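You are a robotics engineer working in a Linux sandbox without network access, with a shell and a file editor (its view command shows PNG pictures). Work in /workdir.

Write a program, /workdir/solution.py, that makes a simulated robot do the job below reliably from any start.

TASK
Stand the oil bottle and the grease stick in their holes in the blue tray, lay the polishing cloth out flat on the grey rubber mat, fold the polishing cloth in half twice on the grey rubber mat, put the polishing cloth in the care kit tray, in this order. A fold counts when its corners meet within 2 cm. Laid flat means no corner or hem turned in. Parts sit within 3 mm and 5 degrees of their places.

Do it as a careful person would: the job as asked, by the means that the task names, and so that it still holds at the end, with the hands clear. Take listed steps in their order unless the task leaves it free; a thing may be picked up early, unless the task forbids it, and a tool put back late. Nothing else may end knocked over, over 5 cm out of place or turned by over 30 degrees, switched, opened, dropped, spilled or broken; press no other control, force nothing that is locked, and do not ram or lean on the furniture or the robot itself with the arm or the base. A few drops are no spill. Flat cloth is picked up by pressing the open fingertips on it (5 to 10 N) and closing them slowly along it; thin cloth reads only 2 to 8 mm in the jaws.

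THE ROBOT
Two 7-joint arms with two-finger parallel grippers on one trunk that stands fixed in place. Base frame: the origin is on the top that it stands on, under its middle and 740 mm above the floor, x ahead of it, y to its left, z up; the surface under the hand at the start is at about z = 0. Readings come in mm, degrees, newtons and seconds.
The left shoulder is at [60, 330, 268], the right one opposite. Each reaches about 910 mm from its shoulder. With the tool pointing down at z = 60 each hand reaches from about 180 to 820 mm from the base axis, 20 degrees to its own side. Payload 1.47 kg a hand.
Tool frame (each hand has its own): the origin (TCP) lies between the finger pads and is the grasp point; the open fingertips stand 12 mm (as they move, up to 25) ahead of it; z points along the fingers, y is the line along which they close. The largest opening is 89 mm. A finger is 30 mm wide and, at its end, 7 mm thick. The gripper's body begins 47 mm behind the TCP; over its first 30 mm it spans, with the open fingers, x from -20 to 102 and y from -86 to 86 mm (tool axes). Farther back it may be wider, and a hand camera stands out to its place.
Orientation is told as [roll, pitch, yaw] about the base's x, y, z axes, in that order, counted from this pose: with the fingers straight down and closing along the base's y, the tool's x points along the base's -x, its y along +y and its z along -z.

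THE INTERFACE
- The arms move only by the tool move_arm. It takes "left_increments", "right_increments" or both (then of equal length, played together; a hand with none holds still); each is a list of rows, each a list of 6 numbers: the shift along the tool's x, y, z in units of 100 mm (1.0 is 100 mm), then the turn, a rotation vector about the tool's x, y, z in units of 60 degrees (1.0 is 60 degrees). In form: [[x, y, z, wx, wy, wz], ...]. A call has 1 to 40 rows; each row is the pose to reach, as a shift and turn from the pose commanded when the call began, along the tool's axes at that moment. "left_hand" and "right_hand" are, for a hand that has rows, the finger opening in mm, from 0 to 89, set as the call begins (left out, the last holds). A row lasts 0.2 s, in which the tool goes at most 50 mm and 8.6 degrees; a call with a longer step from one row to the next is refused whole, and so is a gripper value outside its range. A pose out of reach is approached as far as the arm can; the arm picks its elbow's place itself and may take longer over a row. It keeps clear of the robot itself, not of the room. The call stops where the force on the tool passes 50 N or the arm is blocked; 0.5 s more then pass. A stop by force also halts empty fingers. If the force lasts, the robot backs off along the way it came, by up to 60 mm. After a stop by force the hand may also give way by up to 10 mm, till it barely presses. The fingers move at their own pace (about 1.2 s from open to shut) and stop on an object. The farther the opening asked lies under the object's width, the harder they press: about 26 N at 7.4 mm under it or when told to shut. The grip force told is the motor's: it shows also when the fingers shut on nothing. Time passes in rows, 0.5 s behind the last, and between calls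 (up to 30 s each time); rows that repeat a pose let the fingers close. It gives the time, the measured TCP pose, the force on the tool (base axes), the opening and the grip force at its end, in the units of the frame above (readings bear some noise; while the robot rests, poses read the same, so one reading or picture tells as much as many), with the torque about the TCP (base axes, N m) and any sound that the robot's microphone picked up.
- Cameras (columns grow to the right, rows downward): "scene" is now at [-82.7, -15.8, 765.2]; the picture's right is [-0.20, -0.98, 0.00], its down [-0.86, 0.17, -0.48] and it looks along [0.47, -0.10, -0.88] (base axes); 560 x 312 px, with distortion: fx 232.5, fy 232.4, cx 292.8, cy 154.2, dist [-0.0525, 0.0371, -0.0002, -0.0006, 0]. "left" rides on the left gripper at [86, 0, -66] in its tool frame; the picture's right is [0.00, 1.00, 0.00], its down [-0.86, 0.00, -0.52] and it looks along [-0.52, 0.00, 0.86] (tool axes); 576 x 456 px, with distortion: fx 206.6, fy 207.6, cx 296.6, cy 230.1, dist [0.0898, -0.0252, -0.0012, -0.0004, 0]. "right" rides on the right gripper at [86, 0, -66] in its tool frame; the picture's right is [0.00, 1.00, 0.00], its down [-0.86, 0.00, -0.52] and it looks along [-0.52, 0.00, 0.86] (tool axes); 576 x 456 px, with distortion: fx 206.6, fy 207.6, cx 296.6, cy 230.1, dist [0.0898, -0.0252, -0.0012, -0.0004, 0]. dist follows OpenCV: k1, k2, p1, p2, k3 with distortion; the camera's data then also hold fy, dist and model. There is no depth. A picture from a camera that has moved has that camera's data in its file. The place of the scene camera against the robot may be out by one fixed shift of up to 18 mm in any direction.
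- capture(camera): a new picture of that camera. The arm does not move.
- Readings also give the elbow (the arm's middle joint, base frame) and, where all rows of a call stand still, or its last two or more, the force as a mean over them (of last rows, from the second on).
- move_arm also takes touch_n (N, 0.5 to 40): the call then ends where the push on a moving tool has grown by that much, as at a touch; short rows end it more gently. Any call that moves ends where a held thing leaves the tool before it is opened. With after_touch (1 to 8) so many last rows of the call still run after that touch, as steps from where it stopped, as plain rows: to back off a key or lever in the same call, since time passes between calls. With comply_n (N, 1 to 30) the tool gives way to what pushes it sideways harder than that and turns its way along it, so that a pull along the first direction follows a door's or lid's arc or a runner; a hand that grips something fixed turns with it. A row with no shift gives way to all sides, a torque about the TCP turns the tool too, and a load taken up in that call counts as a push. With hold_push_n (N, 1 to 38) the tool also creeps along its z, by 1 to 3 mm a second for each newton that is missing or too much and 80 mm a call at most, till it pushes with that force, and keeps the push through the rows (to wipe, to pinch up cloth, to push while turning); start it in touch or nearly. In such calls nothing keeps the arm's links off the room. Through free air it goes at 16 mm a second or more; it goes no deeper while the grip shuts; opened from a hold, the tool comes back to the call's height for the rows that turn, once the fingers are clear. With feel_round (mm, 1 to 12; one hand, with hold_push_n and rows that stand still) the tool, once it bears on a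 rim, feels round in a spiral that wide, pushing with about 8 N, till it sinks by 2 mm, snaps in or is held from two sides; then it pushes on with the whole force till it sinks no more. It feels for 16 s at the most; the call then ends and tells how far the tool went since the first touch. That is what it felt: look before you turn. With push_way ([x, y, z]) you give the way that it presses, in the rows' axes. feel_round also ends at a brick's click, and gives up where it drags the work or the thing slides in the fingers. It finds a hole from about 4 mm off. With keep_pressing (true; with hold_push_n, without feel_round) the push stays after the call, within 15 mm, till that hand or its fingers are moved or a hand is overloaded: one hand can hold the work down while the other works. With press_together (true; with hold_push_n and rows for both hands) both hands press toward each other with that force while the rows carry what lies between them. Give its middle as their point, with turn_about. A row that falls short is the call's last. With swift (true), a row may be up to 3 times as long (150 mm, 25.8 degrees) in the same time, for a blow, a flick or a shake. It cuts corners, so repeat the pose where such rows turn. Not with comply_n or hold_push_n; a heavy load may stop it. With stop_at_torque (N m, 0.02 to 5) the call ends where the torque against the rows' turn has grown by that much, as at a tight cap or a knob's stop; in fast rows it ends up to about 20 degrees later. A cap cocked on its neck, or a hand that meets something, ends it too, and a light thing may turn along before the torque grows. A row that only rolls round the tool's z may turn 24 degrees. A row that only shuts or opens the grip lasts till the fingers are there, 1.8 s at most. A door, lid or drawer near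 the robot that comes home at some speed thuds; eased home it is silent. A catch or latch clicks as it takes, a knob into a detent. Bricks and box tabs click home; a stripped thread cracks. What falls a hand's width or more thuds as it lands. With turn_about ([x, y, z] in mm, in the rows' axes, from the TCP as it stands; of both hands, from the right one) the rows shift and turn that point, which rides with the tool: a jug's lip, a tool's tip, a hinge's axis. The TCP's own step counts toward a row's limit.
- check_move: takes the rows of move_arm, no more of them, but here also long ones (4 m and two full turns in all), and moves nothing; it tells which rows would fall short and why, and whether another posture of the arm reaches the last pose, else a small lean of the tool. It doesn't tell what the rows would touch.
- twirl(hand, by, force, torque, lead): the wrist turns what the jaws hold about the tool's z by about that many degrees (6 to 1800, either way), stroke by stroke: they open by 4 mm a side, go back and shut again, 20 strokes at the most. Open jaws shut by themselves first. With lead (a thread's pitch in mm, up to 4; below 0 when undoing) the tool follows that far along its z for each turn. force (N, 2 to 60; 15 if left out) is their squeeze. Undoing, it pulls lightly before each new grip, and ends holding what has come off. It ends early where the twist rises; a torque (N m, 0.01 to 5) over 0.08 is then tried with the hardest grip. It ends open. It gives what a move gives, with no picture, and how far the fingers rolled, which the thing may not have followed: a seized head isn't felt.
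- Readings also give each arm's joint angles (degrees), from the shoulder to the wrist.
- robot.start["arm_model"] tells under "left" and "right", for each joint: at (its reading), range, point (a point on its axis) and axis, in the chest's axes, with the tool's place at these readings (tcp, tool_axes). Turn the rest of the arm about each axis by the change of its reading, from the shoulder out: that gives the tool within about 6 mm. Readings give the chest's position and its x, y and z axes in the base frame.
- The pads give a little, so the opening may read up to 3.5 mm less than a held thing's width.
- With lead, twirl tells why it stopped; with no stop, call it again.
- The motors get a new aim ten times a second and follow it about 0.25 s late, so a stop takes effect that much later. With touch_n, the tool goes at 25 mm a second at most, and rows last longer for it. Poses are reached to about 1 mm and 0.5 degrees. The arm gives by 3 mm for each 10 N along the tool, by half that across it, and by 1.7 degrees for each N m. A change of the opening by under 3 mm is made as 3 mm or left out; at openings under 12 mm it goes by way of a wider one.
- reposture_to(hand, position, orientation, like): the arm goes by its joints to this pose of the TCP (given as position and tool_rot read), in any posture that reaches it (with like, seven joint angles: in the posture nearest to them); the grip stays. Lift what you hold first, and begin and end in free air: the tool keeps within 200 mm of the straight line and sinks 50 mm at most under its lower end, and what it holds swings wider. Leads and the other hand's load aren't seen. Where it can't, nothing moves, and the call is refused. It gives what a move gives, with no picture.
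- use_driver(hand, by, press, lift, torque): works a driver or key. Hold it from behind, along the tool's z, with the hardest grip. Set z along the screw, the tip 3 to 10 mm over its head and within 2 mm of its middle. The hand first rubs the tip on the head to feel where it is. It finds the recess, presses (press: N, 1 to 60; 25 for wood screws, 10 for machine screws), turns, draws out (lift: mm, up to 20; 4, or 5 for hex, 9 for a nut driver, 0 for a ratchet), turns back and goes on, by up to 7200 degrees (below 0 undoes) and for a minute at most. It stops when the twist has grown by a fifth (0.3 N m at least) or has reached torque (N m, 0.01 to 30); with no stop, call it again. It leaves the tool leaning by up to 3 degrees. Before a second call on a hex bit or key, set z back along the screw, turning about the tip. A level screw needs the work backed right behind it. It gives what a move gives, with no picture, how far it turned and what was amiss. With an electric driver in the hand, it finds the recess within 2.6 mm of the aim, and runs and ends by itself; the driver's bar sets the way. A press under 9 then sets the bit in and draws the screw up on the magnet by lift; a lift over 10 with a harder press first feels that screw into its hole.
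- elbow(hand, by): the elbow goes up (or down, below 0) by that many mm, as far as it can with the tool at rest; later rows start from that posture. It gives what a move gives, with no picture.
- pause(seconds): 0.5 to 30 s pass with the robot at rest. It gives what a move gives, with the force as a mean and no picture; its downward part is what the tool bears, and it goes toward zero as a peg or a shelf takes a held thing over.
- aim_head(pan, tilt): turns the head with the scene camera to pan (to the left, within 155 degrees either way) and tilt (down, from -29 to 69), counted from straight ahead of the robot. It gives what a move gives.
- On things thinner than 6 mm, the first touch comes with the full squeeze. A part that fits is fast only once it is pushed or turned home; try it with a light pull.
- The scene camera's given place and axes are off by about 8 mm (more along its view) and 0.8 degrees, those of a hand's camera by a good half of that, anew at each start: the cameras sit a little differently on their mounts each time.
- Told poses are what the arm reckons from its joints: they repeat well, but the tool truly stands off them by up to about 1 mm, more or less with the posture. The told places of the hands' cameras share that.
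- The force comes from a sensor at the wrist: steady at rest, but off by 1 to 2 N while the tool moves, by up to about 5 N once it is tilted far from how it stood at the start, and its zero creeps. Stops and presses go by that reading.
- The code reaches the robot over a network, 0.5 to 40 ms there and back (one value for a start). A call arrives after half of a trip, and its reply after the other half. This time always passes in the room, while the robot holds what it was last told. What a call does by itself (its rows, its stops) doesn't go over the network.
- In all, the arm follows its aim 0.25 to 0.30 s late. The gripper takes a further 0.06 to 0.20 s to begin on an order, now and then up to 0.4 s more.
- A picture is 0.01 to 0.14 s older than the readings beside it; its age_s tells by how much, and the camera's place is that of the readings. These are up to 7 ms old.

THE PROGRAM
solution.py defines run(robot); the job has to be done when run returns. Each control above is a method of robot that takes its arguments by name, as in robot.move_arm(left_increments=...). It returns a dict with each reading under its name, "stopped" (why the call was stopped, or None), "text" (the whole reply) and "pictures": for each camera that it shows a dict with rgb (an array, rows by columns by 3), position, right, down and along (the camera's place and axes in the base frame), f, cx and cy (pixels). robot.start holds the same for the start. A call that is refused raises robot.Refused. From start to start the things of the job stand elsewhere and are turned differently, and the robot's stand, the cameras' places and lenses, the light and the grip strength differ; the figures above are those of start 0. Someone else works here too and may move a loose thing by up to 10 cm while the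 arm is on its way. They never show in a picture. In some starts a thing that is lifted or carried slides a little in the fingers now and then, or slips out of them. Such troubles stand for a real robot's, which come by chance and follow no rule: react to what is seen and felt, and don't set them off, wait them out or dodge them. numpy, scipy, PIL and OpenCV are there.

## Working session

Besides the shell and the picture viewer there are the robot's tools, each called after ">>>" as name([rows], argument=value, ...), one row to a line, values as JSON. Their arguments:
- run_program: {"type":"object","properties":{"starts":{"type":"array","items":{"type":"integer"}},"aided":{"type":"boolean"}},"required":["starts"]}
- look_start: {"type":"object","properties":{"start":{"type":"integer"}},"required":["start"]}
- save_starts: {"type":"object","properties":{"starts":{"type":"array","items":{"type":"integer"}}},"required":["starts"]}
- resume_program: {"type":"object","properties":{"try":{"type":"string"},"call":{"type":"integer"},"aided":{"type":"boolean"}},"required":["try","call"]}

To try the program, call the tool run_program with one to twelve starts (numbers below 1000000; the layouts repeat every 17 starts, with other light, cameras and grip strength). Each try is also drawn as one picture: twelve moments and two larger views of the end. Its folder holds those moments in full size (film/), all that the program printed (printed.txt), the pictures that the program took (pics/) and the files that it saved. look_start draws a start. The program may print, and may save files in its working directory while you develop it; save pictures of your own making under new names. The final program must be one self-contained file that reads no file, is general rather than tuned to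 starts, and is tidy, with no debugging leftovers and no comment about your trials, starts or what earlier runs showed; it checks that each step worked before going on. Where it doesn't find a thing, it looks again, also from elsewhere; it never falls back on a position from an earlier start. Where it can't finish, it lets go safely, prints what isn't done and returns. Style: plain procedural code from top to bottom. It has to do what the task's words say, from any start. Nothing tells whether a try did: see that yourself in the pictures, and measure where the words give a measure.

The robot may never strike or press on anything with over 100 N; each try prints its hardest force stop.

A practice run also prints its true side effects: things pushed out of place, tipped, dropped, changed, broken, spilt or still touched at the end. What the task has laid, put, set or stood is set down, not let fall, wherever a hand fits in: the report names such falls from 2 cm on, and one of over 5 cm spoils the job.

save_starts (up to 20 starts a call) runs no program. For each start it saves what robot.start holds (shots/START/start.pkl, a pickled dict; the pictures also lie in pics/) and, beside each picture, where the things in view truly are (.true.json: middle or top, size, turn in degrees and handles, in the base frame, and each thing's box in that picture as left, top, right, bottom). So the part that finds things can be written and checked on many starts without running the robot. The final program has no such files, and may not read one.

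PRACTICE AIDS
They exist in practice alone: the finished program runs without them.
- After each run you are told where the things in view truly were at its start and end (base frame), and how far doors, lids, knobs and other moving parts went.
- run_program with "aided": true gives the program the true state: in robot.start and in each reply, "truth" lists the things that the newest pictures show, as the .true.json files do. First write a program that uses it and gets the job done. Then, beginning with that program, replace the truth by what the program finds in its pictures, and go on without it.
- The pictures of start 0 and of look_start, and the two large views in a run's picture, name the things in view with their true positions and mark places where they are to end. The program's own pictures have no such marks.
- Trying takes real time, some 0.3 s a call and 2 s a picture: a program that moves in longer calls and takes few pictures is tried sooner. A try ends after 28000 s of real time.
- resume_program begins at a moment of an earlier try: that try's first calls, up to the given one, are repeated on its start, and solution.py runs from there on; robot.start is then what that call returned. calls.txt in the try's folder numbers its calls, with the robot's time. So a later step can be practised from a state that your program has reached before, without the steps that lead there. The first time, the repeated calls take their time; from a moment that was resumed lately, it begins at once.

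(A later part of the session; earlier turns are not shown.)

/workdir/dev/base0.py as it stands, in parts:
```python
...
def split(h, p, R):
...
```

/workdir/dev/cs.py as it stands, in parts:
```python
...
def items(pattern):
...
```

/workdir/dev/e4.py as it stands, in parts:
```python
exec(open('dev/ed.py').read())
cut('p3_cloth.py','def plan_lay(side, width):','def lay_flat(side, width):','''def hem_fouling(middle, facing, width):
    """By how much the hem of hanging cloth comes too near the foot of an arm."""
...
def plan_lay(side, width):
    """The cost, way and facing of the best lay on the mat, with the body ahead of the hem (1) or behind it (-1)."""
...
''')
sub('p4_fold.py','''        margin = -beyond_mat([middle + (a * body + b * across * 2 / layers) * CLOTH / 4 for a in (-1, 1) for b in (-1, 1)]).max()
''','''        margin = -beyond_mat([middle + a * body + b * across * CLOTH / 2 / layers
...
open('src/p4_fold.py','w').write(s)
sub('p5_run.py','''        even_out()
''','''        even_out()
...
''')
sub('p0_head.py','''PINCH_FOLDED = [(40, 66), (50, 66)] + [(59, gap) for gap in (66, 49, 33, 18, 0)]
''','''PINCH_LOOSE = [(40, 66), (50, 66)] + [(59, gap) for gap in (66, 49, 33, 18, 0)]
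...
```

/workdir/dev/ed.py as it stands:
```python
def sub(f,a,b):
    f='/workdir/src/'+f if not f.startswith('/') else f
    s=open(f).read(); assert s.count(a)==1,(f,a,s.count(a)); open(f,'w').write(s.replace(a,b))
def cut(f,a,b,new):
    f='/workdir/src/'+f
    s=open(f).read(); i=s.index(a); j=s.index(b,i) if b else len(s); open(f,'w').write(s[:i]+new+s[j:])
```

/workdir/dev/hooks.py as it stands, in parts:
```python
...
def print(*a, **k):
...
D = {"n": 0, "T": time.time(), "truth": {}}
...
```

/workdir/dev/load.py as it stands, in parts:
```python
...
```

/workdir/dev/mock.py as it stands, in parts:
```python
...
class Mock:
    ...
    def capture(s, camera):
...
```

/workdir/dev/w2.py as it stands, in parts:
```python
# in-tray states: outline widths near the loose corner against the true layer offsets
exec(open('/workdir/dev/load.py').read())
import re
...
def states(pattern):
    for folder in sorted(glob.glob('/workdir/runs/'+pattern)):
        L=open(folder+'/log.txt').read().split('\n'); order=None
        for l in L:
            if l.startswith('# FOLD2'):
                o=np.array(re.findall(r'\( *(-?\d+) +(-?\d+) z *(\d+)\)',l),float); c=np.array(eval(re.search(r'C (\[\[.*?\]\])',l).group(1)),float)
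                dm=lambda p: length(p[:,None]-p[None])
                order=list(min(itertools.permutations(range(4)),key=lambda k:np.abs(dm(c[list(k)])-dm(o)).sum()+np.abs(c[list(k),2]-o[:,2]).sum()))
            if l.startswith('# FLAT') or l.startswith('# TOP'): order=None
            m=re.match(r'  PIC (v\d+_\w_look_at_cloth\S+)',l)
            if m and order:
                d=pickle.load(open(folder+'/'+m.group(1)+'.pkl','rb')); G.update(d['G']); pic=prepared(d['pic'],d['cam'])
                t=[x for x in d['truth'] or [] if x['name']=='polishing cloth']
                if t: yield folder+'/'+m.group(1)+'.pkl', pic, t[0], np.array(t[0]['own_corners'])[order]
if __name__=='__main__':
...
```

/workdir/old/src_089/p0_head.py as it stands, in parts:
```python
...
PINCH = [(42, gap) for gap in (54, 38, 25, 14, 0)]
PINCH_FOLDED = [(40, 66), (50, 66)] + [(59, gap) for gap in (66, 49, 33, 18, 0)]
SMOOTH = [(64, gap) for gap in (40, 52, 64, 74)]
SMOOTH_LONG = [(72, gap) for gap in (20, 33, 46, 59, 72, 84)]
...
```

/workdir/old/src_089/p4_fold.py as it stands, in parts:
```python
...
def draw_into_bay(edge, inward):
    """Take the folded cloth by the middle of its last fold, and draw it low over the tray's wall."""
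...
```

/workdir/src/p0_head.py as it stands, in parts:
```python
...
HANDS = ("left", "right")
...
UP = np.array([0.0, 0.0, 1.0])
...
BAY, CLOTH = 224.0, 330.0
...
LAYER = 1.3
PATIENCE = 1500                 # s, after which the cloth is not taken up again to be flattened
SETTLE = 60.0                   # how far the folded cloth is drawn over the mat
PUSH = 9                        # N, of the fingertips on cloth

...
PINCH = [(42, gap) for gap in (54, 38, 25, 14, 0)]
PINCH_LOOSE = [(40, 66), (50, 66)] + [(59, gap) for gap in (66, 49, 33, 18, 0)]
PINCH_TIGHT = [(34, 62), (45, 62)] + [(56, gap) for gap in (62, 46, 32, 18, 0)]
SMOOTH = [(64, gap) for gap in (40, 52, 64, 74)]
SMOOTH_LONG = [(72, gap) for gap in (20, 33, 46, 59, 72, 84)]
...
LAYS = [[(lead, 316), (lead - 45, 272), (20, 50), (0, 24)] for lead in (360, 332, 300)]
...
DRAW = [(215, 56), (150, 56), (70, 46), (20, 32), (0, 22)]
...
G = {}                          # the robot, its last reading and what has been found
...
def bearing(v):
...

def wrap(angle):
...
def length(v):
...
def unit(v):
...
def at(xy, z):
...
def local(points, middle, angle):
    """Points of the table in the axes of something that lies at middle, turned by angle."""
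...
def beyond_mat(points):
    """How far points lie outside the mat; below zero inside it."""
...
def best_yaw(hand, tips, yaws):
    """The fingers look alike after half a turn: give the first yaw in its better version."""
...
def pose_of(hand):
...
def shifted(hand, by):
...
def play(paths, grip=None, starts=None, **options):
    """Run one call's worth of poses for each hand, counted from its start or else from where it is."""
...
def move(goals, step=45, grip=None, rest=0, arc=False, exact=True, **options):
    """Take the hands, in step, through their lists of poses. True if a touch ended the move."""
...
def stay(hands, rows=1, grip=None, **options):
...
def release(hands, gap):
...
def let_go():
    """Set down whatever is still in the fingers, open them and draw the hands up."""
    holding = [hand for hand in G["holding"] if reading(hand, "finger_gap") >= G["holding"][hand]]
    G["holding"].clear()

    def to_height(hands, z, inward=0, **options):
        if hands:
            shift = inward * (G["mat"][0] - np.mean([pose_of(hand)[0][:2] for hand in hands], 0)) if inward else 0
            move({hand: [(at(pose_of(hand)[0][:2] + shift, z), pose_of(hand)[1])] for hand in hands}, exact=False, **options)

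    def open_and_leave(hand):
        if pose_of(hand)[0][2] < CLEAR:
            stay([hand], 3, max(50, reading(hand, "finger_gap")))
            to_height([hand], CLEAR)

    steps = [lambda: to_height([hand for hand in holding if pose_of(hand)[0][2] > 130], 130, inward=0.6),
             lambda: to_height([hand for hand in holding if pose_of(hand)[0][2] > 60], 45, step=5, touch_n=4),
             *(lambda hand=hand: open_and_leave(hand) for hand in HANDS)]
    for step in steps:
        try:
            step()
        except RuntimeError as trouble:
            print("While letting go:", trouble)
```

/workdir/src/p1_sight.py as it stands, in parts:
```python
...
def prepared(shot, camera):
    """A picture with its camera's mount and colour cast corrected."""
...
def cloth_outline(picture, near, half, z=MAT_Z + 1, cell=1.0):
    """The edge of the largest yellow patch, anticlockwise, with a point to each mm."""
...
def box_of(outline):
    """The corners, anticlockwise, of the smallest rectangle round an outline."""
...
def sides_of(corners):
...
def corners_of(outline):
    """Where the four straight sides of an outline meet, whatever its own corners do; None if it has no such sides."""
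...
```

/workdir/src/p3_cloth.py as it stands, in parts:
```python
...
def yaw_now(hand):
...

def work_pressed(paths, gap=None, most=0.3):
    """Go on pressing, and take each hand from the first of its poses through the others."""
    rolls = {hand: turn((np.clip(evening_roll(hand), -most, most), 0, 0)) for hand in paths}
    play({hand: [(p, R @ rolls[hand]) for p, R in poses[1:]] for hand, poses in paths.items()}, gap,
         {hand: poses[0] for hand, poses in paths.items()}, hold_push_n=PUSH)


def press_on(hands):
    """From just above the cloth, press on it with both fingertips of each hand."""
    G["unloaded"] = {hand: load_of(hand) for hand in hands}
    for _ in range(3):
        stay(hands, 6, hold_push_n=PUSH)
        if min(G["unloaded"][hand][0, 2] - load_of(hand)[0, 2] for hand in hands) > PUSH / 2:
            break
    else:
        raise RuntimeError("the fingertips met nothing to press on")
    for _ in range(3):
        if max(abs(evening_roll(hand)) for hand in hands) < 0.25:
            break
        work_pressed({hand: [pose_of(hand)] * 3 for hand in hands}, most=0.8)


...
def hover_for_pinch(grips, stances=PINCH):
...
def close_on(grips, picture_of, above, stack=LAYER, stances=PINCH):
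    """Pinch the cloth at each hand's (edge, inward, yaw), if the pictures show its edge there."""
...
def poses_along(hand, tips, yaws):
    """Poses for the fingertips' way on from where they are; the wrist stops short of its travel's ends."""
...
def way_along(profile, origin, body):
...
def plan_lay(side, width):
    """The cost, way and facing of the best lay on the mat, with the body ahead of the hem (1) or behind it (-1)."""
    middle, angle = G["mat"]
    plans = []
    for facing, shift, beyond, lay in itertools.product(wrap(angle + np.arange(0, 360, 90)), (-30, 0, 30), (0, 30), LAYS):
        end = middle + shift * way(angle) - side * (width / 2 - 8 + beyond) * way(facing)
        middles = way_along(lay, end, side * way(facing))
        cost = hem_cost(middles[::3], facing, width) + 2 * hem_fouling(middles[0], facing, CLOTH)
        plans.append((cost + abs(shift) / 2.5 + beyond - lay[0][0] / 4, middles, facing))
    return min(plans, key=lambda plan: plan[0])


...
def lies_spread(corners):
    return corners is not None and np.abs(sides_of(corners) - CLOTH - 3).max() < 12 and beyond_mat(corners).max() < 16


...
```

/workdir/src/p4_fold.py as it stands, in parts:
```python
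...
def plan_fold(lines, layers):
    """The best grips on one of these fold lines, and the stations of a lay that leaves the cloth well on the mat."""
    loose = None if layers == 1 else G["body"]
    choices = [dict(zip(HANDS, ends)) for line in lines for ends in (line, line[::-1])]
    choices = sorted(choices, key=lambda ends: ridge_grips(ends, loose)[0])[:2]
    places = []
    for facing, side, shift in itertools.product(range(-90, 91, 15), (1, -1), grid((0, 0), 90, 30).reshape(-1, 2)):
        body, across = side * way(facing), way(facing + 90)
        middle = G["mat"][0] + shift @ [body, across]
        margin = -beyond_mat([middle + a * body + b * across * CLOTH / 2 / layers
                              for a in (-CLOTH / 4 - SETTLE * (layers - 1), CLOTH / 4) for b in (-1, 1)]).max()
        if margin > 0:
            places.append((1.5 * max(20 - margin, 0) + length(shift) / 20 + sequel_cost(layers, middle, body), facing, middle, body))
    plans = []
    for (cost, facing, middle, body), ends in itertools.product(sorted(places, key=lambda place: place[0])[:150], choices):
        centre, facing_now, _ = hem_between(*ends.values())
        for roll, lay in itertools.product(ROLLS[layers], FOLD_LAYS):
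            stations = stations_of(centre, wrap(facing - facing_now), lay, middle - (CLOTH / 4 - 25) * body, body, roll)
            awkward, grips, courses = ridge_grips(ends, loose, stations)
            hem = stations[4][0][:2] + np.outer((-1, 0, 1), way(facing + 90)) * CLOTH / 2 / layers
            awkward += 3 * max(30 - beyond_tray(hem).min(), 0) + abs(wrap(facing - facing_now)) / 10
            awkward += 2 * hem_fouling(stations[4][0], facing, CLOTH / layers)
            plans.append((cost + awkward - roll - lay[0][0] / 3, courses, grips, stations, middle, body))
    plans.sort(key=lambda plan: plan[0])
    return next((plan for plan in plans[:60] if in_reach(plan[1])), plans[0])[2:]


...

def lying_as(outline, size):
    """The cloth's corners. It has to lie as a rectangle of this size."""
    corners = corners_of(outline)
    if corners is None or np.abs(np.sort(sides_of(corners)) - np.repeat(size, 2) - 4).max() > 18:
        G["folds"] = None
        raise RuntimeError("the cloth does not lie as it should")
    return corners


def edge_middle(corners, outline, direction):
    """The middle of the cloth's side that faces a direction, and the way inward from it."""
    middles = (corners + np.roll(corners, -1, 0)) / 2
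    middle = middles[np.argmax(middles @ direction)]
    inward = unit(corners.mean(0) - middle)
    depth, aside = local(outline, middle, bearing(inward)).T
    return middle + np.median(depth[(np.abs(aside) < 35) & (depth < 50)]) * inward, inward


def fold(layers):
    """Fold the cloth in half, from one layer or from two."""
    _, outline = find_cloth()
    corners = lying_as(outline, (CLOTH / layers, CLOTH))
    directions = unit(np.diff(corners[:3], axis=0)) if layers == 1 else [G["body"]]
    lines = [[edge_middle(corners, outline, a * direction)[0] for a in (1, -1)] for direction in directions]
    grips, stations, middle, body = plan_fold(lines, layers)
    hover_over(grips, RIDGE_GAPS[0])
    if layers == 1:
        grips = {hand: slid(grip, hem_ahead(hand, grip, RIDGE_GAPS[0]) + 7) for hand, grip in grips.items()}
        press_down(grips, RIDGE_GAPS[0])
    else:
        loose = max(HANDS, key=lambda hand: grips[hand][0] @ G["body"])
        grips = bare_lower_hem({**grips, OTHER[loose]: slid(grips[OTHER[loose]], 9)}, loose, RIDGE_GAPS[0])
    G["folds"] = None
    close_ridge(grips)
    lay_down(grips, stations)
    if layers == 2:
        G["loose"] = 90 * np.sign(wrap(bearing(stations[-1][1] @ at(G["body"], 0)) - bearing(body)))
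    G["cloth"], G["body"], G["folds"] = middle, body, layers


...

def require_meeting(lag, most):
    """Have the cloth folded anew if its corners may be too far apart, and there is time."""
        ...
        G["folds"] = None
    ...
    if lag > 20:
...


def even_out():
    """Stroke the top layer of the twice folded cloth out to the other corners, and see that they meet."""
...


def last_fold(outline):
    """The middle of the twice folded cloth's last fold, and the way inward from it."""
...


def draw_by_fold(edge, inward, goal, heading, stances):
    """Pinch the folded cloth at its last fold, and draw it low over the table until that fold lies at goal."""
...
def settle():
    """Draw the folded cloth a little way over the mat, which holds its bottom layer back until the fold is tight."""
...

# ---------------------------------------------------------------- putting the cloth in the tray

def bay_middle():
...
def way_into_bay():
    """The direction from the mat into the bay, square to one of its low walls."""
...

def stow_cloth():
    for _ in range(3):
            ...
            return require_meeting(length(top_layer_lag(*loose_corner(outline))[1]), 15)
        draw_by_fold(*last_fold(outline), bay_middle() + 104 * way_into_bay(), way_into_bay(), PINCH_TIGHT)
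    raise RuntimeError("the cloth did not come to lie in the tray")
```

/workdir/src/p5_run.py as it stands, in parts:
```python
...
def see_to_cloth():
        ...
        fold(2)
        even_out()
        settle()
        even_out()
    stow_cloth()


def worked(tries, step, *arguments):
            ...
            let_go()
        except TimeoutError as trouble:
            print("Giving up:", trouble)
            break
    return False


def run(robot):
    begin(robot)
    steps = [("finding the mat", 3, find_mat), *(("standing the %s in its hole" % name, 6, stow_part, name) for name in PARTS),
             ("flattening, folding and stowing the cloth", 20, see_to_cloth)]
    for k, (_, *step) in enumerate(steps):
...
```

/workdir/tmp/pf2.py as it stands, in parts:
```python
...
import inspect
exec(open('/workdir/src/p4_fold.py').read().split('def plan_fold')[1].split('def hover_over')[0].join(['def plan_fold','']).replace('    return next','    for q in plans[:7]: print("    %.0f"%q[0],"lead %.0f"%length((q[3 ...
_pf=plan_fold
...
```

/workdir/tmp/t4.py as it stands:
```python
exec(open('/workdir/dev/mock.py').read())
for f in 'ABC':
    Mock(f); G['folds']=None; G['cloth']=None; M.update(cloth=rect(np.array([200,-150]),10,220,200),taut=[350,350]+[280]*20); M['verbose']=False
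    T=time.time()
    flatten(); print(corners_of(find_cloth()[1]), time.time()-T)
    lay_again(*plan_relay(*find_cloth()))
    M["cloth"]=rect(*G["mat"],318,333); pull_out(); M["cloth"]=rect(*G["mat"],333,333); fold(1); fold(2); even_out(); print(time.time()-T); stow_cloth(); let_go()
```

```bash
cd /workdir; cat > dev/w3.py <<'E'
exec(open('/workdir/dev/load.py').read())
import re
np.set_printoptions(precision=0,suppress=True)
for folder in sorted(glob.glob('/workdir/runs/08[789]*')+glob.glob('/workdir/runs/090*')):
    L=open(folder+'/log.txt').read().split('\n'); wait=None
    for i,l in enumerate(L):
        if l.startswith('# FOLD1'): wait=l[8:62]
        m=re.match(r'  PIC (v\d+_\w_look_at_cloth-find_cloth-fold\S*)',l)
        if m and wait:
            d=pickle.load(open(folder+'/'+m.group(1)+'.pkl','rb')); G.update(d['G']); pic=prepared(d['pic'],d['cam'])
            t=[x for x in d['truth'] or [] if x['name']=='polishing cloth'][0]
            out=cloth_outline(pic,t['centre'][:2],420)
            c=np.array(t['own_corners']); D=length(c[:,None]-c[None])+np.eye(4)*999
            cs=corners_of(out)
            nxt=[re.search(r'max (\d+)',x).group(1) for x in L[i:] if re.match('# (FOLD2|STOWED|FLAT)',x) and 'max' in x][:2]
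            print(folder[14:].replace('_start',':').ljust(8),'box',np.sort(sides_of(box_of(out)))[[0,2]],'sides',None if cs is None else np.sort(sides_of(cs)),'pairs',np.unique(D.min(1).round()),wait,'->',nxt)
            wait=None
E
python3 dev/w3.py; python3 dev/w2.py '090*' bay | cut -c1-200; python3 dev/w2.py '089*' bay | cut -c1-200
```

```text
087:100  box [175. 338.] sides [167. 168. 328. 339.] pairs [4. 5.] T-B (  4 out   0) zB 4 zT 5 | T-B (  4 out  -2) zB 5 z -> ['10']
087:101  box [171. 340.] sides [166. 168. 331. 340.] pairs [ 5. 14.] T-B (  2 out  -4) zB 4 zT 6 | T-B (  3 out   2) zB 4 z -> ['15']
087:104  box [172. 339.] sides [169. 169. 335. 338.] pairs [ 5. 10.] T-B (  4 out  -3) zB 4 zT 5 | T-B (  6 out   7) zB 7 z -> ['8']
087:107  box [171. 340.] sides [164. 171. 330. 340.] pairs [ 7. 11.] T-B (  3 out -10) zB 5 zT 4 | T-B (  3 out   6) zB 4 z -> ['20']
087:110  box [173. 341.] sides [166. 171. 332. 338.] pairs [3. 6.] T-B (  3 out  -2) zB 7 zT 7 | T-B (  5 out  -1) zB 8 z -> ['13']
087:111  box [171. 343.] sides [168. 168. 332. 339.] pairs [8.] T-B (  3 out   7) zB 4 zT 7 | T-B (  0 out  -7) zB 6 z -> ['14']
088:120  box [174. 342.] sides [167. 169. 328. 341.] pairs [ 9. 12.] T-B (  3 out -11) zB 4 zT 8 | T-B (  3 out   6) zB 9 z -> ['19', '46']
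088:121  box [171. 344.] sides [166. 171. 336. 337.] pairs [5. 6.] T-B ( -0 out  -4) zB 4 zT 7 | T-B (  5 out  -1) zB 4 z -> ['20', '13']
088:123  box [171. 338.] sides [162. 171. 333. 336.] pairs [ 9. 10.] T-B ( -3 out  -4) zB 5 zT14 | T-B (  3 out   1) zB 4 z -> ['24', '20']
088:124  box [174. 341.] sides [166. 171. 330. 340.] pairs [3. 5.] T-B (  1 out  -3) zB 4 zT 5 | T-B (  5 out  -2) zB 6 z -> ['13', '11']
088:125  box [172. 342.] sides [168. 169. 333. 339.] pairs [5. 7.] T-B (  5 out  -1) zB 9 zT 9 | T-B ( -0 out  -4) zB 7 z -> ['16', '13']
088:126  box [170. 344.] sides [163. 171. 331. 340.] pairs [9.] T-B (  7 out  -5) zB 4 zT 4 | T-B (  7 out   3) zB10 z -> ['19', '28']
088:127  box [173. 337.] sides [165. 171. 330. 335.] pairs [5. 7.] T-B (  4 out  -6) zB 4 zT 5 | T-B (  3 out   3) zB 8 z -> ['16', '29']
088:128  box [172. 340.] sides [167. 169. 334. 338.] pairs [7. 9.] T-B (  1 out   9) zB 4 zT 5 | T-B (  3 out  -3) zB11 z -> ['26', '13']
088:128  box [171. 345.] sides [167. 169. 333. 342.] pairs [ 8. 12.] T-B (  4 out   6) zB 4 zT 8 | T-B (  5 out  -9) zB 4 z -> ['13', '16']
088:129  box [173. 341.] sides [167. 170. 328. 339.] pairs [5. 7.] T-B (  4 out   1) zB 4 zT10 | T-B (  4 out  -3) zB 7 z -> ['15', '13']
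088:130  box [172. 345.] sides [166. 172. 332. 346.] pairs [17. 27.] T-B ( 10 out -13) zB 4 zT 9 | T-B ( 18 out  14) zB15 z -> ['60', '15']
088:130  box [174. 342.] sides [168. 169. 331. 344.] pairs [4. 6.] T-B (  2 out   2) zB 4 zT 6 | T-B (  4 out  -3) zB15 z -> ['15', '23']
088:131  box [175. 340.] sides [167. 169. 329. 339.] pairs [2. 4.] T-B (  2 out   1) zB 4 zT 5 | T-B (  2 out  -3) zB 5 z -> ['19', '26']
089:38   box [172. 342.] sides [167. 169. 331. 339.] pairs [2. 8.] T-B (  8 out  -1) zB11 zT13 | T-B (  1 out  -2) zB 4 z -> ['15', '15']
089:39   box [170. 345.] sides [166. 171. 336. 340.] pairs [ 7. 12.] T-B (  9 out  -7) zB 4 zT 7 | T-B (  4 out   5) zB 7 z -> ['23']
089:40   box [172. 342.] sides [167. 170. 329. 339.] pairs [ 7. 10.] T-B (  6 out  -2) zB11 zT14 | T-B (  2 out  -3) zB 4 z -> ['21', '18']
089:41   box [173. 342.] sides [168. 170. 336. 338.] pairs [2. 8.] T-B (  8 out  -2) zB10 zT10 | T-B (  1 out  -0) zB 5 z -> ['15', '23']
089:42   box [171. 341.] sides [168. 170. 336. 337.] pairs [6.] T-B (  1 out  -5) zB 4 zT 5 | T-B (  6 out   1) zB 6 z -> ['14', '8']
089:42   box [175. 342.] sides [167. 168. 329. 342.] pairs [ 8. 12.] T-B (  5 out  -6) zB 9 zT 6 | T-B ( -1 out   2) zB 4 z -> ['33']
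089:43   box [175. 342.] sides [167. 170. 328. 343.] pairs [12. 16.] T-B (  2 out  -9) zB 4 zT12 | T-B (  4 out   5) zB 4 z -> ['19', '17']
089:44   box [174. 340.] sides [160. 172. 325. 343.] pairs [ 8. 11.] T-B (  4 out   7) zB 5 zT 6 | T-B (  3 out  -7) zB 4 z -> ['22', '29']
089:44   box [172. 339.] sides [167. 169. 332. 338.] pairs [3. 9.] T-B (  2 out  -2) zB 4 zT 5 | T-B (  7 out   2) zB 4 z -> ['19', '15']
089:45   box [175. 343.] sides [167. 168. 331. 343.] pairs [10. 11.] T-B (  4 out   8) zB 5 zT 8 | T-B (  6 out  -9) zB 4 z -> ['21', '29']
089:49   box [175. 340.] sides [167. 170. 326. 339.] pairs [5.] T-B (  4 out   1) zB 6 zT 8 | T-B (  0 out  -4) zB 8 z -> ['18', '12']
089:49   box [172. 342.] sides [166. 170. 333. 341.] pairs [5. 6.] T-B (  5 out   2) zB 9 zT10 | T-B (  5 out  -1) zB 7 z -> ['24', '20']
089:50   box [174. 343.] sides [168. 170. 329. 341.] pairs [ 8. 11.] T-B (  4 out   2) zB 5 zT15 | T-B (  3 out  -7) zB 4 z -> ['19', '23']
089:50   box [174. 338.] sides [168. 170. 329. 337.] pairs [4. 7.] T-B (  6 out  -1) zB 7 zT11 | T-B (  3 out   1) zB 4 z -> ['27', '15']
089:52   box [173. 344.] sides [169. 169. 330. 343.] pairs [5. 8.] T-B (  2 out   6) zB 4 zT 9 | T-B (  3 out  -3) zB 4 z -> ['13', '11']
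089:52   box [173. 342.] sides [167. 171. 334. 340.] pairs [ 5. 14.] T-B (  4 out  -7) zB 4 zT15 | T-B (  2 out   4) zB 7 z -> ['28', '15']
090:53   box [173. 341.] sides [168. 168. 331. 342.] pairs [2. 7.] T-B ( -1 out   2) zB 4 zT 5 | T-B (  4 out  -6) zB 4 z -> ['15', '13']
090:55   box [175. 339.] sides [167. 169. 327. 338.] pairs [2. 4.] T-B (  4 out  -1) zB 4 zT 4 | T-B (  2 out  -1) zB 6 z -> ['11', '16']
090:56   box [174. 341.] sides [166. 170. 333. 340.] pairs [ 6. 11.] T-B ( -1 out  -5) zB 4 zT14 | T-B (  3 out   3) zB 4 z -> ['14', '14']
090:57   box [171. 349.] sides [167. 167. 331. 350.] pairs [16. 22.] T-B (  1 out  16) zB 7 zT 6 | T-B ( 17 out -15) zB 4 z -> ['47', '40']
090:58   box [173. 338.] sides [168. 169. 328. 338.] pairs [ 3. 14.] T-B (  4 out  -5) zB 4 zT17 | T-B (  2 out  -2) zB 7 z -> ['26', '23']
090:59   box [174. 341.] sides [167. 170. 330. 340.] pairs [5. 6.] T-B (  0 out  -4) zB 6 zT11 | T-B (  4 out   1) zB 4 z -> ['13', '15']
090:60   box [174. 338.] sides [163. 170. 328. 337.] pairs [ 2. 10.] T-B (  7 out  -3) zB 4 zT11 | T-B (  0 out   0) zB 6 z -> ['14']
090:61   box [173. 341.] sides [165. 173. 331. 338.] pairs [4. 7.] T-B (  6 out  -4) zB 4 zT 4 | T-B ( -1 out   3) zB 9 z -> ['12', '19']
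090:61   box [172. 345.] sides [168. 171. 333. 341.] pairs [ 3. 11.] T-B (  7 out  -4) zB11 zT18 | T-B (  3 out   2) zB 8 z -> ['20', '25']
090:62   box [173. 336.] sides [168. 168. 331. 336.] pairs [8. 9.] T-B (  8 out  -2) zB 4 zT 4 | T-B (  1 out  -1) zB 8 z -> ['25', '23']
090:62   box [172. 342.] sides [164. 171. 328. 338.] pairs [5. 9.] T-B (  4 out  -8) zB 8 zT 7 | T-B (  4 out   3) zB 4 z -> ['23', '21']
090:63   box [174. 337.] sides [168. 169. 328. 334.] pairs [3.] T-B (  3 out  -2) zB 4 zT 4 | T-B (  2 out  -1) zB 7 z -> ['9', '38']
090 53  v050 W [168. 165.] box [170. 169.] area 0.254  x [-11.  -1.   0.  -3.]  y [ 0. -3. -3. -7.] z [ 5.  5. 10. 11.] max 13 2D 12
090 55  v053 W [168. 171.] box [169. 172.] area 0.256  x [ -5.  -1.   0. -15.]  y [-7. -5. -6.  0.] z [ 5.  6.  8. 10.] max 16 2D 16
090 56  v046 W [167. 166.] box [171. 167.] area 0.243  x [-8. -2.  0. -2.]  y [-1.  0. -1. -4.] z [ 5.  7.  9. 18.] max 14 2D 8
090 57  v048 W [180. 167.] box [181. 172.] area 0.261  x [-38.   0.  -1.  -3.]  y [  0. -11.  -8.  -6.] z [ 9.  6. 13. 12.] max 40 2D 40
090 58  v053 W [171. 169.] box [172. 170.] area 0.255  x [-20. -21.   0.  -0.]  y [ 0. -0. -9. -6.] z [ 5.  7.  5. 15.] max 23 2D 23
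090 59  v070 W [167. 163.] box [169. 167.] area 0.248  x [-5. -1.  0. -6.]  y [  0.  -3.  -2. -10.] z [ 8.  9. 14. 19.] max 15 2D 10
090 61  v040 W [149. 156.] box [172. 168.] area 0.242  x [-11.  -3.   0. -18.]  y [-2. -2. -0.  0.] z [ 5.  5.  8. 12.] max 19 2D 18
090 61  v042 W [172. 166.] box [174. 166.] area 0.254  x [-11.  -3.   0. -18.]  y [-2. -2.  0. -0.] z [ 5.  5.  8. 12.] max 19 2D 18
090 61  v088 W [173. 176.] box [175. 179.] area 0.265  x [-12.  -9.   0. -16.]  y [ -8.  -7. -13.   0.] z [ 5.  6. 13. 26.] max 25 2D 21
090 62  v072 W [172. 164.] box [177. 165.] area 0.259  x [-19.  -3.   0.  -4.]  y [ 0. -5. -1. -8.] z [ 5. 11. 13. 13.] max 21 2D 19
090 63  v047 W [176. 173.] box [178. 177.] area 0.260  x [-10.  -2.   0. -32.]  y [-13. -13. -20.   0.] z [ 5.  5.  7. 13.] max 38 2D 37
089 38  v067 W [167. 168.] box [169. 171.] area 0.256  x [-5. -3.  0. -1.]  y [-7. -2. -4.  0.] z [ 6.  8. 15. 19.] max 15 2D 8
089 38  v069 W [168. 168.] box [171. 170.] area 0.256  x [-5. -3.  0. -1.]  y [-7. -2. -4.  0.] z [ 6.  8. 15. 19.] max 15 2D 8
089 40  v077 W [169. 167.] box [171. 170.] area 0.255  x [-6. -1.  0. -4.]  y [-1. -1. -5.  0.] z [ 5. 10. 22. 23.] max 18 2D 7
089 41  v068 W [166. 168.] box [171. 172.] area 0.252  x [-3.  0. -2. -5.]  y [-21.  -6.  -4.   0.] z [ 5.  5. 14. 13.] max 23 2D 21
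089 42  v058 W [168. 171.] box [170. 173.] area 0.260  x [-7. -1.  0. -4.]  y [-4. -6.  0. -6.] z [5. 5. 6. 9.] max 8 2D 8
089 42  v060 W [171. 169.] box [173. 170.] area 0.262  x [-7. -1.  0. -4.]  y [-4. -6.  0. -6.] z [5. 5. 6. 9.] max 8 2D 8
089 43  v068 W [162. 169.] box [169. 170.] area 0.251  x [-10.  -3.   0.  -3.]  y [-3. -4.  0. -9.] z [ 5. 11. 12. 19.] max 17 2D 10
089 43  v070 W [166. 167.] box [173. 168.] area 0.254  x [-10.  -3.   0.  -3.]  y [-3. -4.  0. -9.] z [ 5. 11. 12. 19.] max 17 2D 10
089 44  v057 W [178. 169.] box [179. 170.] area 0.266  x [-27.  -8.   0.  -9.]  y [  0.  -2. -10.  -7.] z [ 5.  6.  9. 15.] max 29 2D 29
089 44  v059 W [180. 169.] box [181. 170.] area 0.268  x [-27.  -8.   0.  -9.]  y [  0.  -2. -10.  -7.] z [ 5.  6.  9. 15.] max 29 2D 29
089 44  v091 W [168. 170.] box [171. 172.] area 0.256  x [-10.  -2.   0.  -1.]  y [-8. -9.  0. -7.] z [ 5. 11. 11. 14.] max 15 2D 13
089 45  v058 W [172. 168.] box [174. 172.] area 0.259  x [ -3.  -0.   0. -20.]  y [-23.  -4.  -5.   0.] z [ 5.  8. 13. 11.] max 29 2D 28
089 45  v060 W [172. 169.] box [175. 172.] area 0.259  x [ -4.  -0.   0. -20.]  y [-23.  -4.  -5.   0.] z [ 5.  8. 13. 11.] max 29 2D 28
089 49  v066 W [164. 169.] box [165. 173.] area 0.245  x [-3.  0. -2. -6.]  y [-6. -4. -1.  0.] z [ 5.  6. 15. 15.] max 12 2D 7
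089 49  v068 W [164. 169.] box [165. 173.] area 0.245  x [-3.  0. -2. -6.]  y [-6. -4. -1.  0.] z [ 5.  6. 15. 15.] max 12 2D 7
089 49  v103 W [166. 168.] box [169. 169.] area 0.249  x [-16.   0.  -1.  -4.]  y [  0. -11.  -9.  -2.] z [ 7.  5. 18. 19.] max 20 2D 19
089 50  v055 W [181. 169.] box [182. 172.] area 0.265  x [-18.  -0.   0. -16.]  y [-3. -5. -7.  0.] z [ 5.  6. 18. 19.] max 23 2D 19
089 50  v057 W [181. 169.] box [182. 171.] area 0.266  x [-18.  -0.   0. -16.]  y [-3. -5. -7.  0.] z [ 5.  6. 18. 19.] max 23 2D 19
089 50  v090 W [164. 173.] box [167. 174.] area 0.253  x [-10.  -9.   0.  -6.]  y [ -1.   0. -12.  -7.] z [ 9. 11. 11. 15.] max 15 2D 15
089 52  v061 W [166. 167.] box [167. 169.] area 0.251  x [-6. -1.  0. -3.]  y [ 0. -1. -3. -0.] z [ 5.  7.  8. 16.] max 11 2D 6
089 52  v063 W [166. 167.] box [167. 170.] area 0.251  x [-6. -1.  0. -3.]  y [ 0. -1. -3. -0.] z [ 5.  7.  8. 16.] max 11 2D 6
089 52  v091 W [167. 168.] box [170. 171.] area 0.256  x [-5. -1.  0. -6.]  y [-5. -4.  0. -4.] z [ 5.  6.  7. 20.] max 15 2D 7
```

```bash
cd /workdir; cp -r src old/src_090; cat > dev/e5.py <<'E'
exec(open('/workdir/dev/ed.py').read())
# one draw only
sub('p0_head.py','''PATIENCE = 1500                 # s, after which the cloth is not taken up again to be flattened
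SETTLE = 60.0                   # how far the folded cloth is drawn over the mat
''','''LAST_REFOLD = 1400              # s, after which cloth whose corners are in doubt is not folded anew
PATIENCE = LAST_REFOLD + 550    # s, after which cloth that will not lie flat is left
''')
sub('p0_head.py','''PINCH_LOOSE = [(40, 66), (50, 66)] + [(59, gap) for gap in (66, 49, 33, 18, 0)]
PINCH_TIGHT = [(34, 62), (45, 62)] + [(56, gap) for gap in (62, 46, 32, 18, 0)]
''','''PINCH_FOLDED = [(40, 66), (50, 66)] + [(59, gap) for gap in (66, 49, 33, 18, 0)]
''')
sub('p4_fold.py','''        margin = -beyond_mat([middle + a * body + b * across * CLOTH / 2 / layers
                              for a in (-CLOTH / 4 - SETTLE * (layers - 1), CLOTH / 4) for b in (-1, 1)]).max()
''','''        margin = -beyond_mat([middle + a * body * CLOTH / 4 + b * across * CLOTH / 2 / layers for a in (-1, 1) for b in (-1, 1)]).max()
''')
cut('p4_fold.py','def lying_as(','def edge_middle(','''def lying_as(corners, size):
    """The cloth's corners, which have to be those of a rectangle of this size."""
    if corners is None or np.abs(np.sort(sides_of(corners)) - np.repeat(size, 2) - 4).max() > 18:
        G["folds"] = None
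        raise RuntimeError("the cloth does not lie as it should")
    return corners


def require_meeting(lag, most):
    """Have the cloth folded anew if its corners may be too far apart, and there is time."""
    if lag > most and G["reading"]["t"] < LAST_REFOLD:
        G["folds"] = None
        raise RuntimeError("the cloth's corners may be %.0f mm apart" % lag)
    if lag > 20:
        print("Not done: the cloth's corners are about %.0f mm apart" % lag)


''')
sub('p4_fold.py','''    corners = lying_as(outline, (CLOTH / layers, CLOTH))
''','''    corners = lying_as(corners_of(outline), (CLOTH / layers, CLOTH))
    require_meeting(sides_of(corners).max() - CLOTH, 15.5)
''')
s=open('/workdir/src/p4_fold.py').read()
i=s.rindex('def require_meeting'); j=s.index('def even_out')
open('/workdir/src/p4_fold.py','w').write(s[:i]+s[j:])
cut('p4_fold.py','def last_fold(','# ---------------------------------------------------------------- putting','')
sub('p4_fold.py','''def stow_cloth():''','''def draw_into_bay(outline):
    """Pinch the folded cloth at its last fold, and draw it low over the table and the tray's rim."""
    edge, inward = edge_middle(lying_as(box_of(outline), (CLOTH / 2, CLOTH / 2)), outline, -G["body"])
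    heading = way_into_bay()
    end = bay_middle() + (BAY / 2 - 8 - PINCH_FOLDED[-1][0]) * heading
    steps = [step for step in DRAW if step[0] <= max((end - edge) @ heading, 0)]
    tips = [at(edge + 20 * inward, 40), *way_along(steps, end, -heading)]
    turns = np.r_[0, np.full(len(steps), wrap(bearing(-heading) - bearing(inward)))]
    grips = {"left": (edge, inward, best_yaw("left", tips, bearing(inward) + 90 + turns))}
    hover_for_pinch(grips, PINCH_FOLDED)
    close_on(grips, {"left": capture("left")}, 16, 4 * LAYER, PINCH_FOLDED)
    G["body"] = unit(inward - heading)
    move({"left": poses_along("left", tips, yaw_now("left") + turns)}, step=20, rest=1)
    release(["left"], 45)
    move({"left": [shifted("left", 70 * UP)]})
    G["cloth"], G["body"] = bay_middle() + 20 * heading, -heading


def stow_cloth():''')
sub('p4_fold.py','''        draw_by_fold(*last_fold(outline), bay_middle() + 104 * way_into_bay(), way_into_bay(), PINCH_TIGHT)
''','''        draw_into_bay(outline)
''')
sub('p5_run.py','''        even_out()
        settle()
        even_out()
''','''        even_out()
''')
sub('p5_run.py','''        except RuntimeError as trouble:
            print("Trouble:", trouble)
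            let_go()
        except TimeoutError as trouble:
            print("Giving up:", trouble)
            break
''','''        except TimeoutError as trouble:
            print("Giving up:", trouble)
            break
        except Exception as trouble:
            print("Trouble at %.0f s: %s" % (G["reading"]["t"], trouble))
            let_go()
''')
sub('p5_run.py','the cloth", 20, see_to_cloth','the cloth", 30, see_to_cloth')
# a stop while pressing is trouble
sub('p3_cloth.py','''def work_pressed(paths, gap=None, most=0.3):''','''def press(paths, gap=None, starts=None):
    stopped = play(paths, gap, starts, hold_push_n=PUSH)
    if stopped and ("limit" in stopped or "blocked" in stopped):
        raise RuntimeError("the arm was stopped: " + stopped)


def work_pressed(paths, gap=None, most=0.3):''')
sub('p3_cloth.py','''    play({hand: [(p, R @ rolls[hand]) for p, R in poses[1:]] for hand, poses in paths.items()}, gap,
         {hand: poses[0] for hand, poses in paths.items()}, hold_push_n=PUSH)
''','''    press({hand: [(p, R @ rolls[hand]) for p, R in poses[1:]] for hand, poses in paths.items()}, gap,
          {hand: poses[0] for hand, poses in paths.items()})
''')
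sub('p3_cloth.py','''        stay(hands, 6, hold_push_n=PUSH)
''','''        press({hand: [pose_of(hand)] * 6 for hand in hands})
''')
# a mat that lies close to an arm's foot
sub('p3_cloth.py','(-30, 0, 30), (0, 30), LAYS','(-30, 0, 30), (0, 30, 55), LAYS')
sub('p3_cloth.py','''    return corners is not None and np.abs(sides_of(corners) - CLOTH - 3).max() < 12 and beyond_mat(corners).max() < 16
''','''    """Whether these are the corners of the whole cloth on the mat. It may overhang where an arm's foot leaves no room."""
    overhang = 16 + max(110 - min(beyond_mat(G["shoulder"][hand]) for hand in HANDS), 0) / 2
    return corners is not None and np.abs(sides_of(corners) - CLOTH - 3).max() < 12 and beyond_mat(corners).max() < overhang
''')
E
python3 dev/e5.py; cat dev/mock.py | head -80; grep -n "settle\|draw_by_fold\|PINCH_\|SETTLE" src/*.py dev/mock.py
```

```text
# offline smoke test: kinematic robot, flat-shaded pictures, scripted cloth polygon in M["cloth"]
exec(open('/workdir/dev/load.py').read())
M = {"verbose": False}
class Mock:
    class Refused(Exception): pass
    def __init__(s, folder):
        s.start = shot(0)[0]; begin(s); G['robot'] = s; G['holding'] = {}
        mat, tray = {'A': ((491, 4, 45), (745, 245, -45)), 'B': ((421, 4, 45), (675, 245, -45)), 'C': ((295, 200, 90), (304, 550, 0))}[folder]
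        G.update({'mat': (np.array(mat[:2], float), mat[2]), 'tray': (np.array(tray[:2], float), tray[2]), 'hole end': {'oil bottle': -1, 'grease stick': 1}})
        G['survey'] = prepared(shot({'A': 0, 'B': 1, 'C': 3}[folder])[0]['pictures']['scene'], 'scene')
        G['mount'] = {c: np.zeros(6) for c in G['mount']}; G['gain'] = {c: np.ones(3) for c in G['gain']}
        G['stowed'] = {n: hole_of(n) for n in PARTS}; s.r = dict(s.start, stopped=None); s.rays = {}
    def move_arm(s, **k):
        r = dict(s.r, stopped=None); G['reading'] = s.r
        for h in HANDS:
            rows = k.get(h + '_increments')
            if not rows: continue
            rows = np.array(rows); assert len(rows) <= 40
            p, R = pose_of(h)
            ps = [(p, R)] + [(p + R @ x[:3] * 100, R @ turn(x[3:] * 60)) for x in rows]
            st = np.array([increment(a, b) for a, b in zip(ps, ps[1:])])
            assert length(st[:, :3]).max() < 0.5 and length(st[:, 3:]).max() * 60 < 8.6, st
            if 'touch_n' in k: ps = ps[:-1]; r['stopped'] = 'touch'
            if 'touch_n' in k and len(k.get('right_increments', [])) and len(k.get('left_increments', [])):
                ps = [(at((p[0], SIDE[h] * M['taut'].pop(0) / 2), p[2]), R)]
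            p, R = ps[-1]
            if 'hold_push_n' in k: p = at(p, 28)
            over = max(overreach(h, *x) for x in ps)
            r[h + '_position'] = p; r[h + '_tool_rot'] = Rotation.from_matrix(R @ TOOL_DOWN).as_euler('xyz', degrees=True)
            r[h + '_joint angles'] = [0] * 6 + [wrist_turn(h, p, r[h + '_tool_rot'][2]) - 180]
            if h + '_hand' in k: r[h + '_finger_gap'] = max(k[h + '_hand'], M.get('gap', 4.5))
            if M['verbose'] or over > 5: print(sys._getframe(3).f_code.co_name, h[0], p.round(), r[h + '_tool_rot'].round(), 'J7 %.0f' % r[h + '_joint angles'][6], 'OVER %.0f' % over if over > 5 else '')
        s.r = r
        return r
    def capture(s, camera):
        pic = dict(s.start['pictures'][camera])
        if camera != 'scene':
            p, R = pose_of(camera)
            pic.update(position=p + R @ [86, 0, -66], right=R[:, 1], down=R @ [-.857, 0, -.515], along=R @ [-.515, 0, .857])
        H, W = pic['rgb'].shape[:2]
        if camera not in s.rays:
            uv = np.stack(np.meshgrid(np.arange(W), np.arange(H)), -1).reshape(-1, 1, 2).astype(float)
            xy = cv2.undistortPoints(uv, np.array([[pic['f'], 0, pic['cx']], [0, pic['fy'], pic['cy']], [0, 0, 1]]), np.array(pic['dist'])).reshape(H, W, 2)
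            s.rays[camera] = at(xy, 1)
        ray = s.rays[camera] @ np.array([pic['right'], pic['down'], pic['along']])
        hit = np.array(pic['position'])[:2] + ray[..., :2] * ((4 - pic['position'][2]) / np.minimum(ray[..., 2:], -1e-3))
        rgb = np.zeros((H, W, 3), np.uint8) + np.uint8([35, 85, 70])
        rgb[beyond_mat(hit) < 0] = (130, 135, 140); rgb[beyond_tray(hit) < 0] = (20, 70, 150)
        poly = np.array(M['cloth'], float); poly = poly[::1 if area(poly) > 0 else -1]
        inside = np.all([(hit - a) @ ((b - a)[::-1] * (-1, 1)) > 0 for a, b in zip(poly, np.roll(poly, -1, 0))], 0)
        rgb[inside] = (190, 160, 40)
        return {'pictures': {camera: dict(pic, rgb=rgb)}}
def after(name, f):
    g = globals()[name]
    def w(*a, **k):
        out = g(*a, **k); f(out, *a); return out
    globals()[name] = w
def rect(middle, angle, a, b): return [middle + i * a / 2 * way(angle) + j * b / 2 * way(angle + 90) for i, j in ((1, 1), (-1, 1), (-1, -1), (1, -1))]
def _drag(out, hand):
    p = fingertips(hand)[:2]; e = unit(out - p); n = e[::-1] * (-1, 1)
    M['cloth'] = [p, p + 280 * e + 70 * n, p + 370 * e, p + 280 * e - 70 * n]
def _trail(out, w):
    l, r = (fingertips(h)[:2] for h in HANDS); M['cloth'] = [l, r, r + 290 * out[1] + 150 * unit(l - r)]
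after('drag_out', _drag); after('trail_out', _trail)
after('lay_flat', lambda *a: M.update(cloth=rect(*G['mat'], 330, 330)))

def press_on(hands): G["unloaded"] = {hand: load_of(hand) for hand in hands}
def in_reach(goals): return True
def hem_ahead(*a): return 0
def find_tray(): pass
after('fold', lambda out, n: M.update(cloth=rect(G['cloth'], bearing(G['body']), 165, 330 / n)))
after('draw_by_fold', lambda *a: M.update(cloth=rect(G['cloth'], bearing(G['body']), 165, 165)))
src/p0_head.py:43:PINCH_FOLDED = [(40, 66), (50, 66)] + [(59, gap) for gap in (66, 49, 33, 18, 0)]
src/p0_head.py:280:            # Cloth that settles in the jaws is told in the same words as a loss.
src/p2_parts.py:80:        settled = length(seen_foot - foot) < 12 and length(seen_axis - axis) < 0.12
src/p2_parts.py:82:        if settled:
src/p4_fold.py:292:    end = bay_middle() + (BAY / 2 - 8 - PINCH_FOLDED[-1][0]) * heading
src/p4_fold.py:297:    hover_for_pinch(grips, PINCH_FOLDED)
src/p4_fold.py:298:    close_on(grips, {"left": capture("left")}, 16, 4 * LAYER, PINCH_FOLDED)
dev/mock.py:72:after('draw_by_fold', lambda *a: M.update(cloth=rect(G['cloth'], bearing(G['body']), 165, 165)))
```

```bash
cd /workdir; sed -i "s/after('draw_by_fold'/after('draw_into_bay'/" dev/mock.py; diff <(sed -n '/putting the cloth/,$p' old/src_089/p4_fold.py) <(sed -n '/putting the cloth/,$p' src/p4_fold.py); grep -n "PINCH_\|^DRAW\|^SNAKE\|^STOW" old/src_089/p0_head.py; python3 tmp/t4.py 2>&1 | tail -40; cat > tmp/t6.py <<'E'
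exec(open('/workdir/dev/mock.py').read())
for f in 'ABC':
    Mock(f)
    for side in (1,-1):
        for w in (265,290):
            c,m,fa=plan_lay(side,w); print(f,side,w,round(c),np.round(m[0]),np.round(m[-1]),fa, 'from mid',np.round(local(m[-1],*G['mat'])))
E
python3 tmp/t6.py
```

```text
12,17c12,23
< def draw_into_bay(edge, inward):
<     """Take the folded cloth by the middle of its last fold, and draw it low over the tray's wall."""
<     entry = way_into_bay()
<     end = bay_middle() + (104 - PINCH_FOLDED[-1][0]) * entry
<     tips = [at(edge + 20 * inward, 40), *way_along([step for step in INTO_BAY if step[0] <= max((end - edge) @ entry, 0)], end, -entry)]
<     turns = np.r_[0, np.full(len(tips) - 1, wrap(bearing(-entry) - bearing(inward)))]
---
> def in_bay(outline):
>     return np.abs(local(outline, bay_middle(), G["tray"][1])).max() < BAY / 2 + 6
> 
> 
> def draw_into_bay(outline):
>     """Pinch the folded cloth at its last fold, and draw it low over the table and the tray's rim."""
>     edge, inward = edge_middle(lying_as(box_of(outline), (CLOTH / 2, CLOTH / 2)), outline, -G["body"])
>     heading = way_into_bay()
>     end = bay_middle() + (BAY / 2 - 8 - PINCH_FOLDED[-1][0]) * heading
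>     steps = [step for step in DRAW if step[0] <= max((end - edge) @ heading, 0)]
>     tips = [at(edge + 20 * inward, 40), *way_along(steps, end, -heading)]
>     turns = np.r_[0, np.full(len(steps), wrap(bearing(-heading) - bearing(inward)))]
21c27
<     G["body"] = unit(inward - entry)
---
>     G["body"] = unit(inward - heading)
25,29c31
<     G["cloth"], G["body"] = bay_middle(), -entry
< 
< 
< def in_bay(outline):
<     return np.abs(local(outline, bay_middle(), G["tray"][1])).max() < BAY / 2 + 6
---
>     G["cloth"], G["body"] = bay_middle() + 20 * heading, -heading
35c37
<         _, outline = find_cloth()
---
>         picture, outline = find_cloth()
37,38c39,41
<             return require_meeting(top_layer_lag(*loose_corner(outline))[1], 20)
<         draw_into_bay(*edge_middle(lying_as(outline, (CLOTH / 2, CLOTH / 2)), outline, -G["body"]))
---
>             require_meeting(bottom_layer_lag(picture, outline), 13.5)
>             return require_meeting(length(top_layer_lag(*loose_corner(outline))[1]), 15)
>         draw_into_bay(outline)
42:PINCH_FOLDED = [(40, 66), (50, 66)] + [(59, gap) for gap in (66, 49, 33, 18, 0)]
[[ 258.34    3.98]
 [ 491.02 -228.84]
 [ 723.73    3.97]
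 [ 490.94  236.74]] 2.9095211029052734
24.939988374710083
[[ 188.26    4.03]
 [ 420.95 -228.78]
 [ 653.77    4.04]
 [ 421.06  236.74]] 2.8336341381073
lay_down r [558. -64. 150.] [ 0.  0. 87.] J7 121 OVER 6
25.35944128036499
[[130.41 364.58]
 [130.53  35.52]
 [459.55  35.3 ]
 [459.47 364.49]] 2.860944986343384
25.373381853103638
A 1 265 -45 [ 658. -163.  319.] [403.  92.  27.] -45 from mid [ -0. 124.]
A 1 290 -47 [ 649. -154.  319.] [394. 101.  27.] -45 from mid [ -0. 137.]
A -1 265 -81 [ 324. -163.  319.] [579.  92.  27.] 45 from mid [124.   0.]
A -1 290 -73 [ 333. -154.  319.] [588. 101.  27.] 45 from mid [137.   0.]
B 1 265 -57 [ 588. -163.  319.] [333.  92.  27.] -45 from mid [ -0. 124.]
B 1 290 -59 [ 579. -154.  319.] [324. 101.  27.] -45 from mid [ -0. 137.]
B -1 265 -81 [ 254. -163.  319.] [509.  92.  27.] 45 from mid [124.   0.]
B -1 290 -81 [263. 162. 319.] [518. -93.  27.] -45 from mid [   0. -137.]
C 1 265 50 [530. 170. 319.] [170. 170.  27.] 0 from mid [-30. 124.]
C 1 290 77 [518. 230. 319.] [158. 230.  27.] 0 from mid [ 30. 137.]
C -1 265 8 [174. 200. 319.] [474. 200.  27.] 0 from mid [   0. -180.]
C -1 290 0 [162. 200. 319.] [462. 200.  27.] 0 from mid [   0. -167.]
```

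```bash
cd /workdir; python3 - <<'E'
exec(open('/workdir/dev/ed.py').read())
sub('p3_cloth.py','(-30, 0, 30), (0, 30, 55), LAYS','(-30, 0, 30), (0, 30, 55, -55), LAYS')
sub('p3_cloth.py','abs(shift) / 2.5 + beyond -','abs(shift) / 2.5 + abs(beyond) -')
E
python3 tmp/t6.py; grep -n "plan_lay\|lay_flat\|STOP\|Trouble\|shake_out (" runs/090_start54/log.txt | cut -c1-200 | head -40
```

```text
A 1 265 -45 [ 658. -163.  319.] [403.  92.  27.] -45 from mid [ -0. 124.]
A 1 290 -47 [ 649. -154.  319.] [394. 101.  27.] -45 from mid [ -0. 137.]
A -1 265 -81 [ 324. -163.  319.] [579.  92.  27.] 45 from mid [124.   0.]
A -1 290 -73 [ 333. -154.  319.] [588. 101.  27.] 45 from mid [137.   0.]
B 1 265 -57 [ 588. -163.  319.] [333.  92.  27.] -45 from mid [ -0. 124.]
B 1 290 -59 [ 579. -154.  319.] [324. 101.  27.] -45 from mid [ -0. 137.]
B -1 265 -81 [ 254. -163.  319.] [509.  92.  27.] 45 from mid [124.   0.]
B -1 290 -81 [263. 162. 319.] [518. -93.  27.] -45 from mid [   0. -137.]
C 1 265 11 [586. 200. 319.] [226. 200.  27.] 0 from mid [-0. 70.]
C 1 290 13 [573. 200. 319.] [213. 200.  27.] 0 from mid [-0. 82.]
C -1 265 8 [174. 200. 319.] [474. 200.  27.] 0 from mid [   0. -180.]
C -1 290 0 [162. 200. 319.] [462. 200.  27.] 0 from mid [   0. -167.]
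113:>> lay_flat (-1.00, 301.58) -> None (cpu 0.2, real 568)
115:>> shake_out (<>, <(856, 2)>) -> None (cpu 2.2, real 568)
126:# STOP stopped in row 5 (left hand): the force on the tool passed its limit at 50 N (the readings are from after the stop); the [39.0, -9.0, 25.1, 166.6, 10.1, 21.6, -33.6] [21.9, 41.4, 27.8, 97.6
128:# STOP stopped in row 5 (left hand): the force on the tool passed its limit at 50 N (the readings are from after the stop); the [38.9, -8.8, 25.2, 166.4, 9.9, 21.7, -33.4] [22.0, 41.5, 27.8, 97.4,
130:# STOP stopped in row 3 (left hand): the force on the tool passed its limit at 50 N (the readings are from after the stop); the [38.9, -8.9, 25.2, 166.5, 10.0, 21.7, -33.5] [22.0, 41.6, 27.7, 97.3
131:Trouble: the fingertips met nothing to press on
164:Trouble: the left hand lost its hold
230:>> lay_flat (-1, 274.37) -> None (cpu 0.2, real 951)
297:>> lay_flat (-1, 269.26) -> None (cpu 0.1, real 1182)
341:Trouble: the left hand lost its hold
386:# STOP stopped in row 2 (left hand): the arm was blocked (hand on the robot's body); the commanded pose is now the measured one [-8.2, -30.3, 5.9, 170.9, 2.9, 69.6, 38.3] [0.8, 8.2, 73.6, 141.5, -
388:!! lay_flat raised the arm was stopped: stopped in row 2 (left hand): the arm was blocked (hand on the robot's body); the commanded pose is now the measured one
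390:Trouble: the arm was stopped: stopped in row 2 (left hand): the arm was blocked (hand on the robot's body); the commanded pose is now the measured one
420:# STOP stopped in row 6 (left hand): the force on the tool passed its limit at 50 N (the readings are from after the stop); the [32.5, -13.8, 41.4, 168.6, 23.2, 23.7, 4.7] [-40.7, -19.8, 13.4, 124
```

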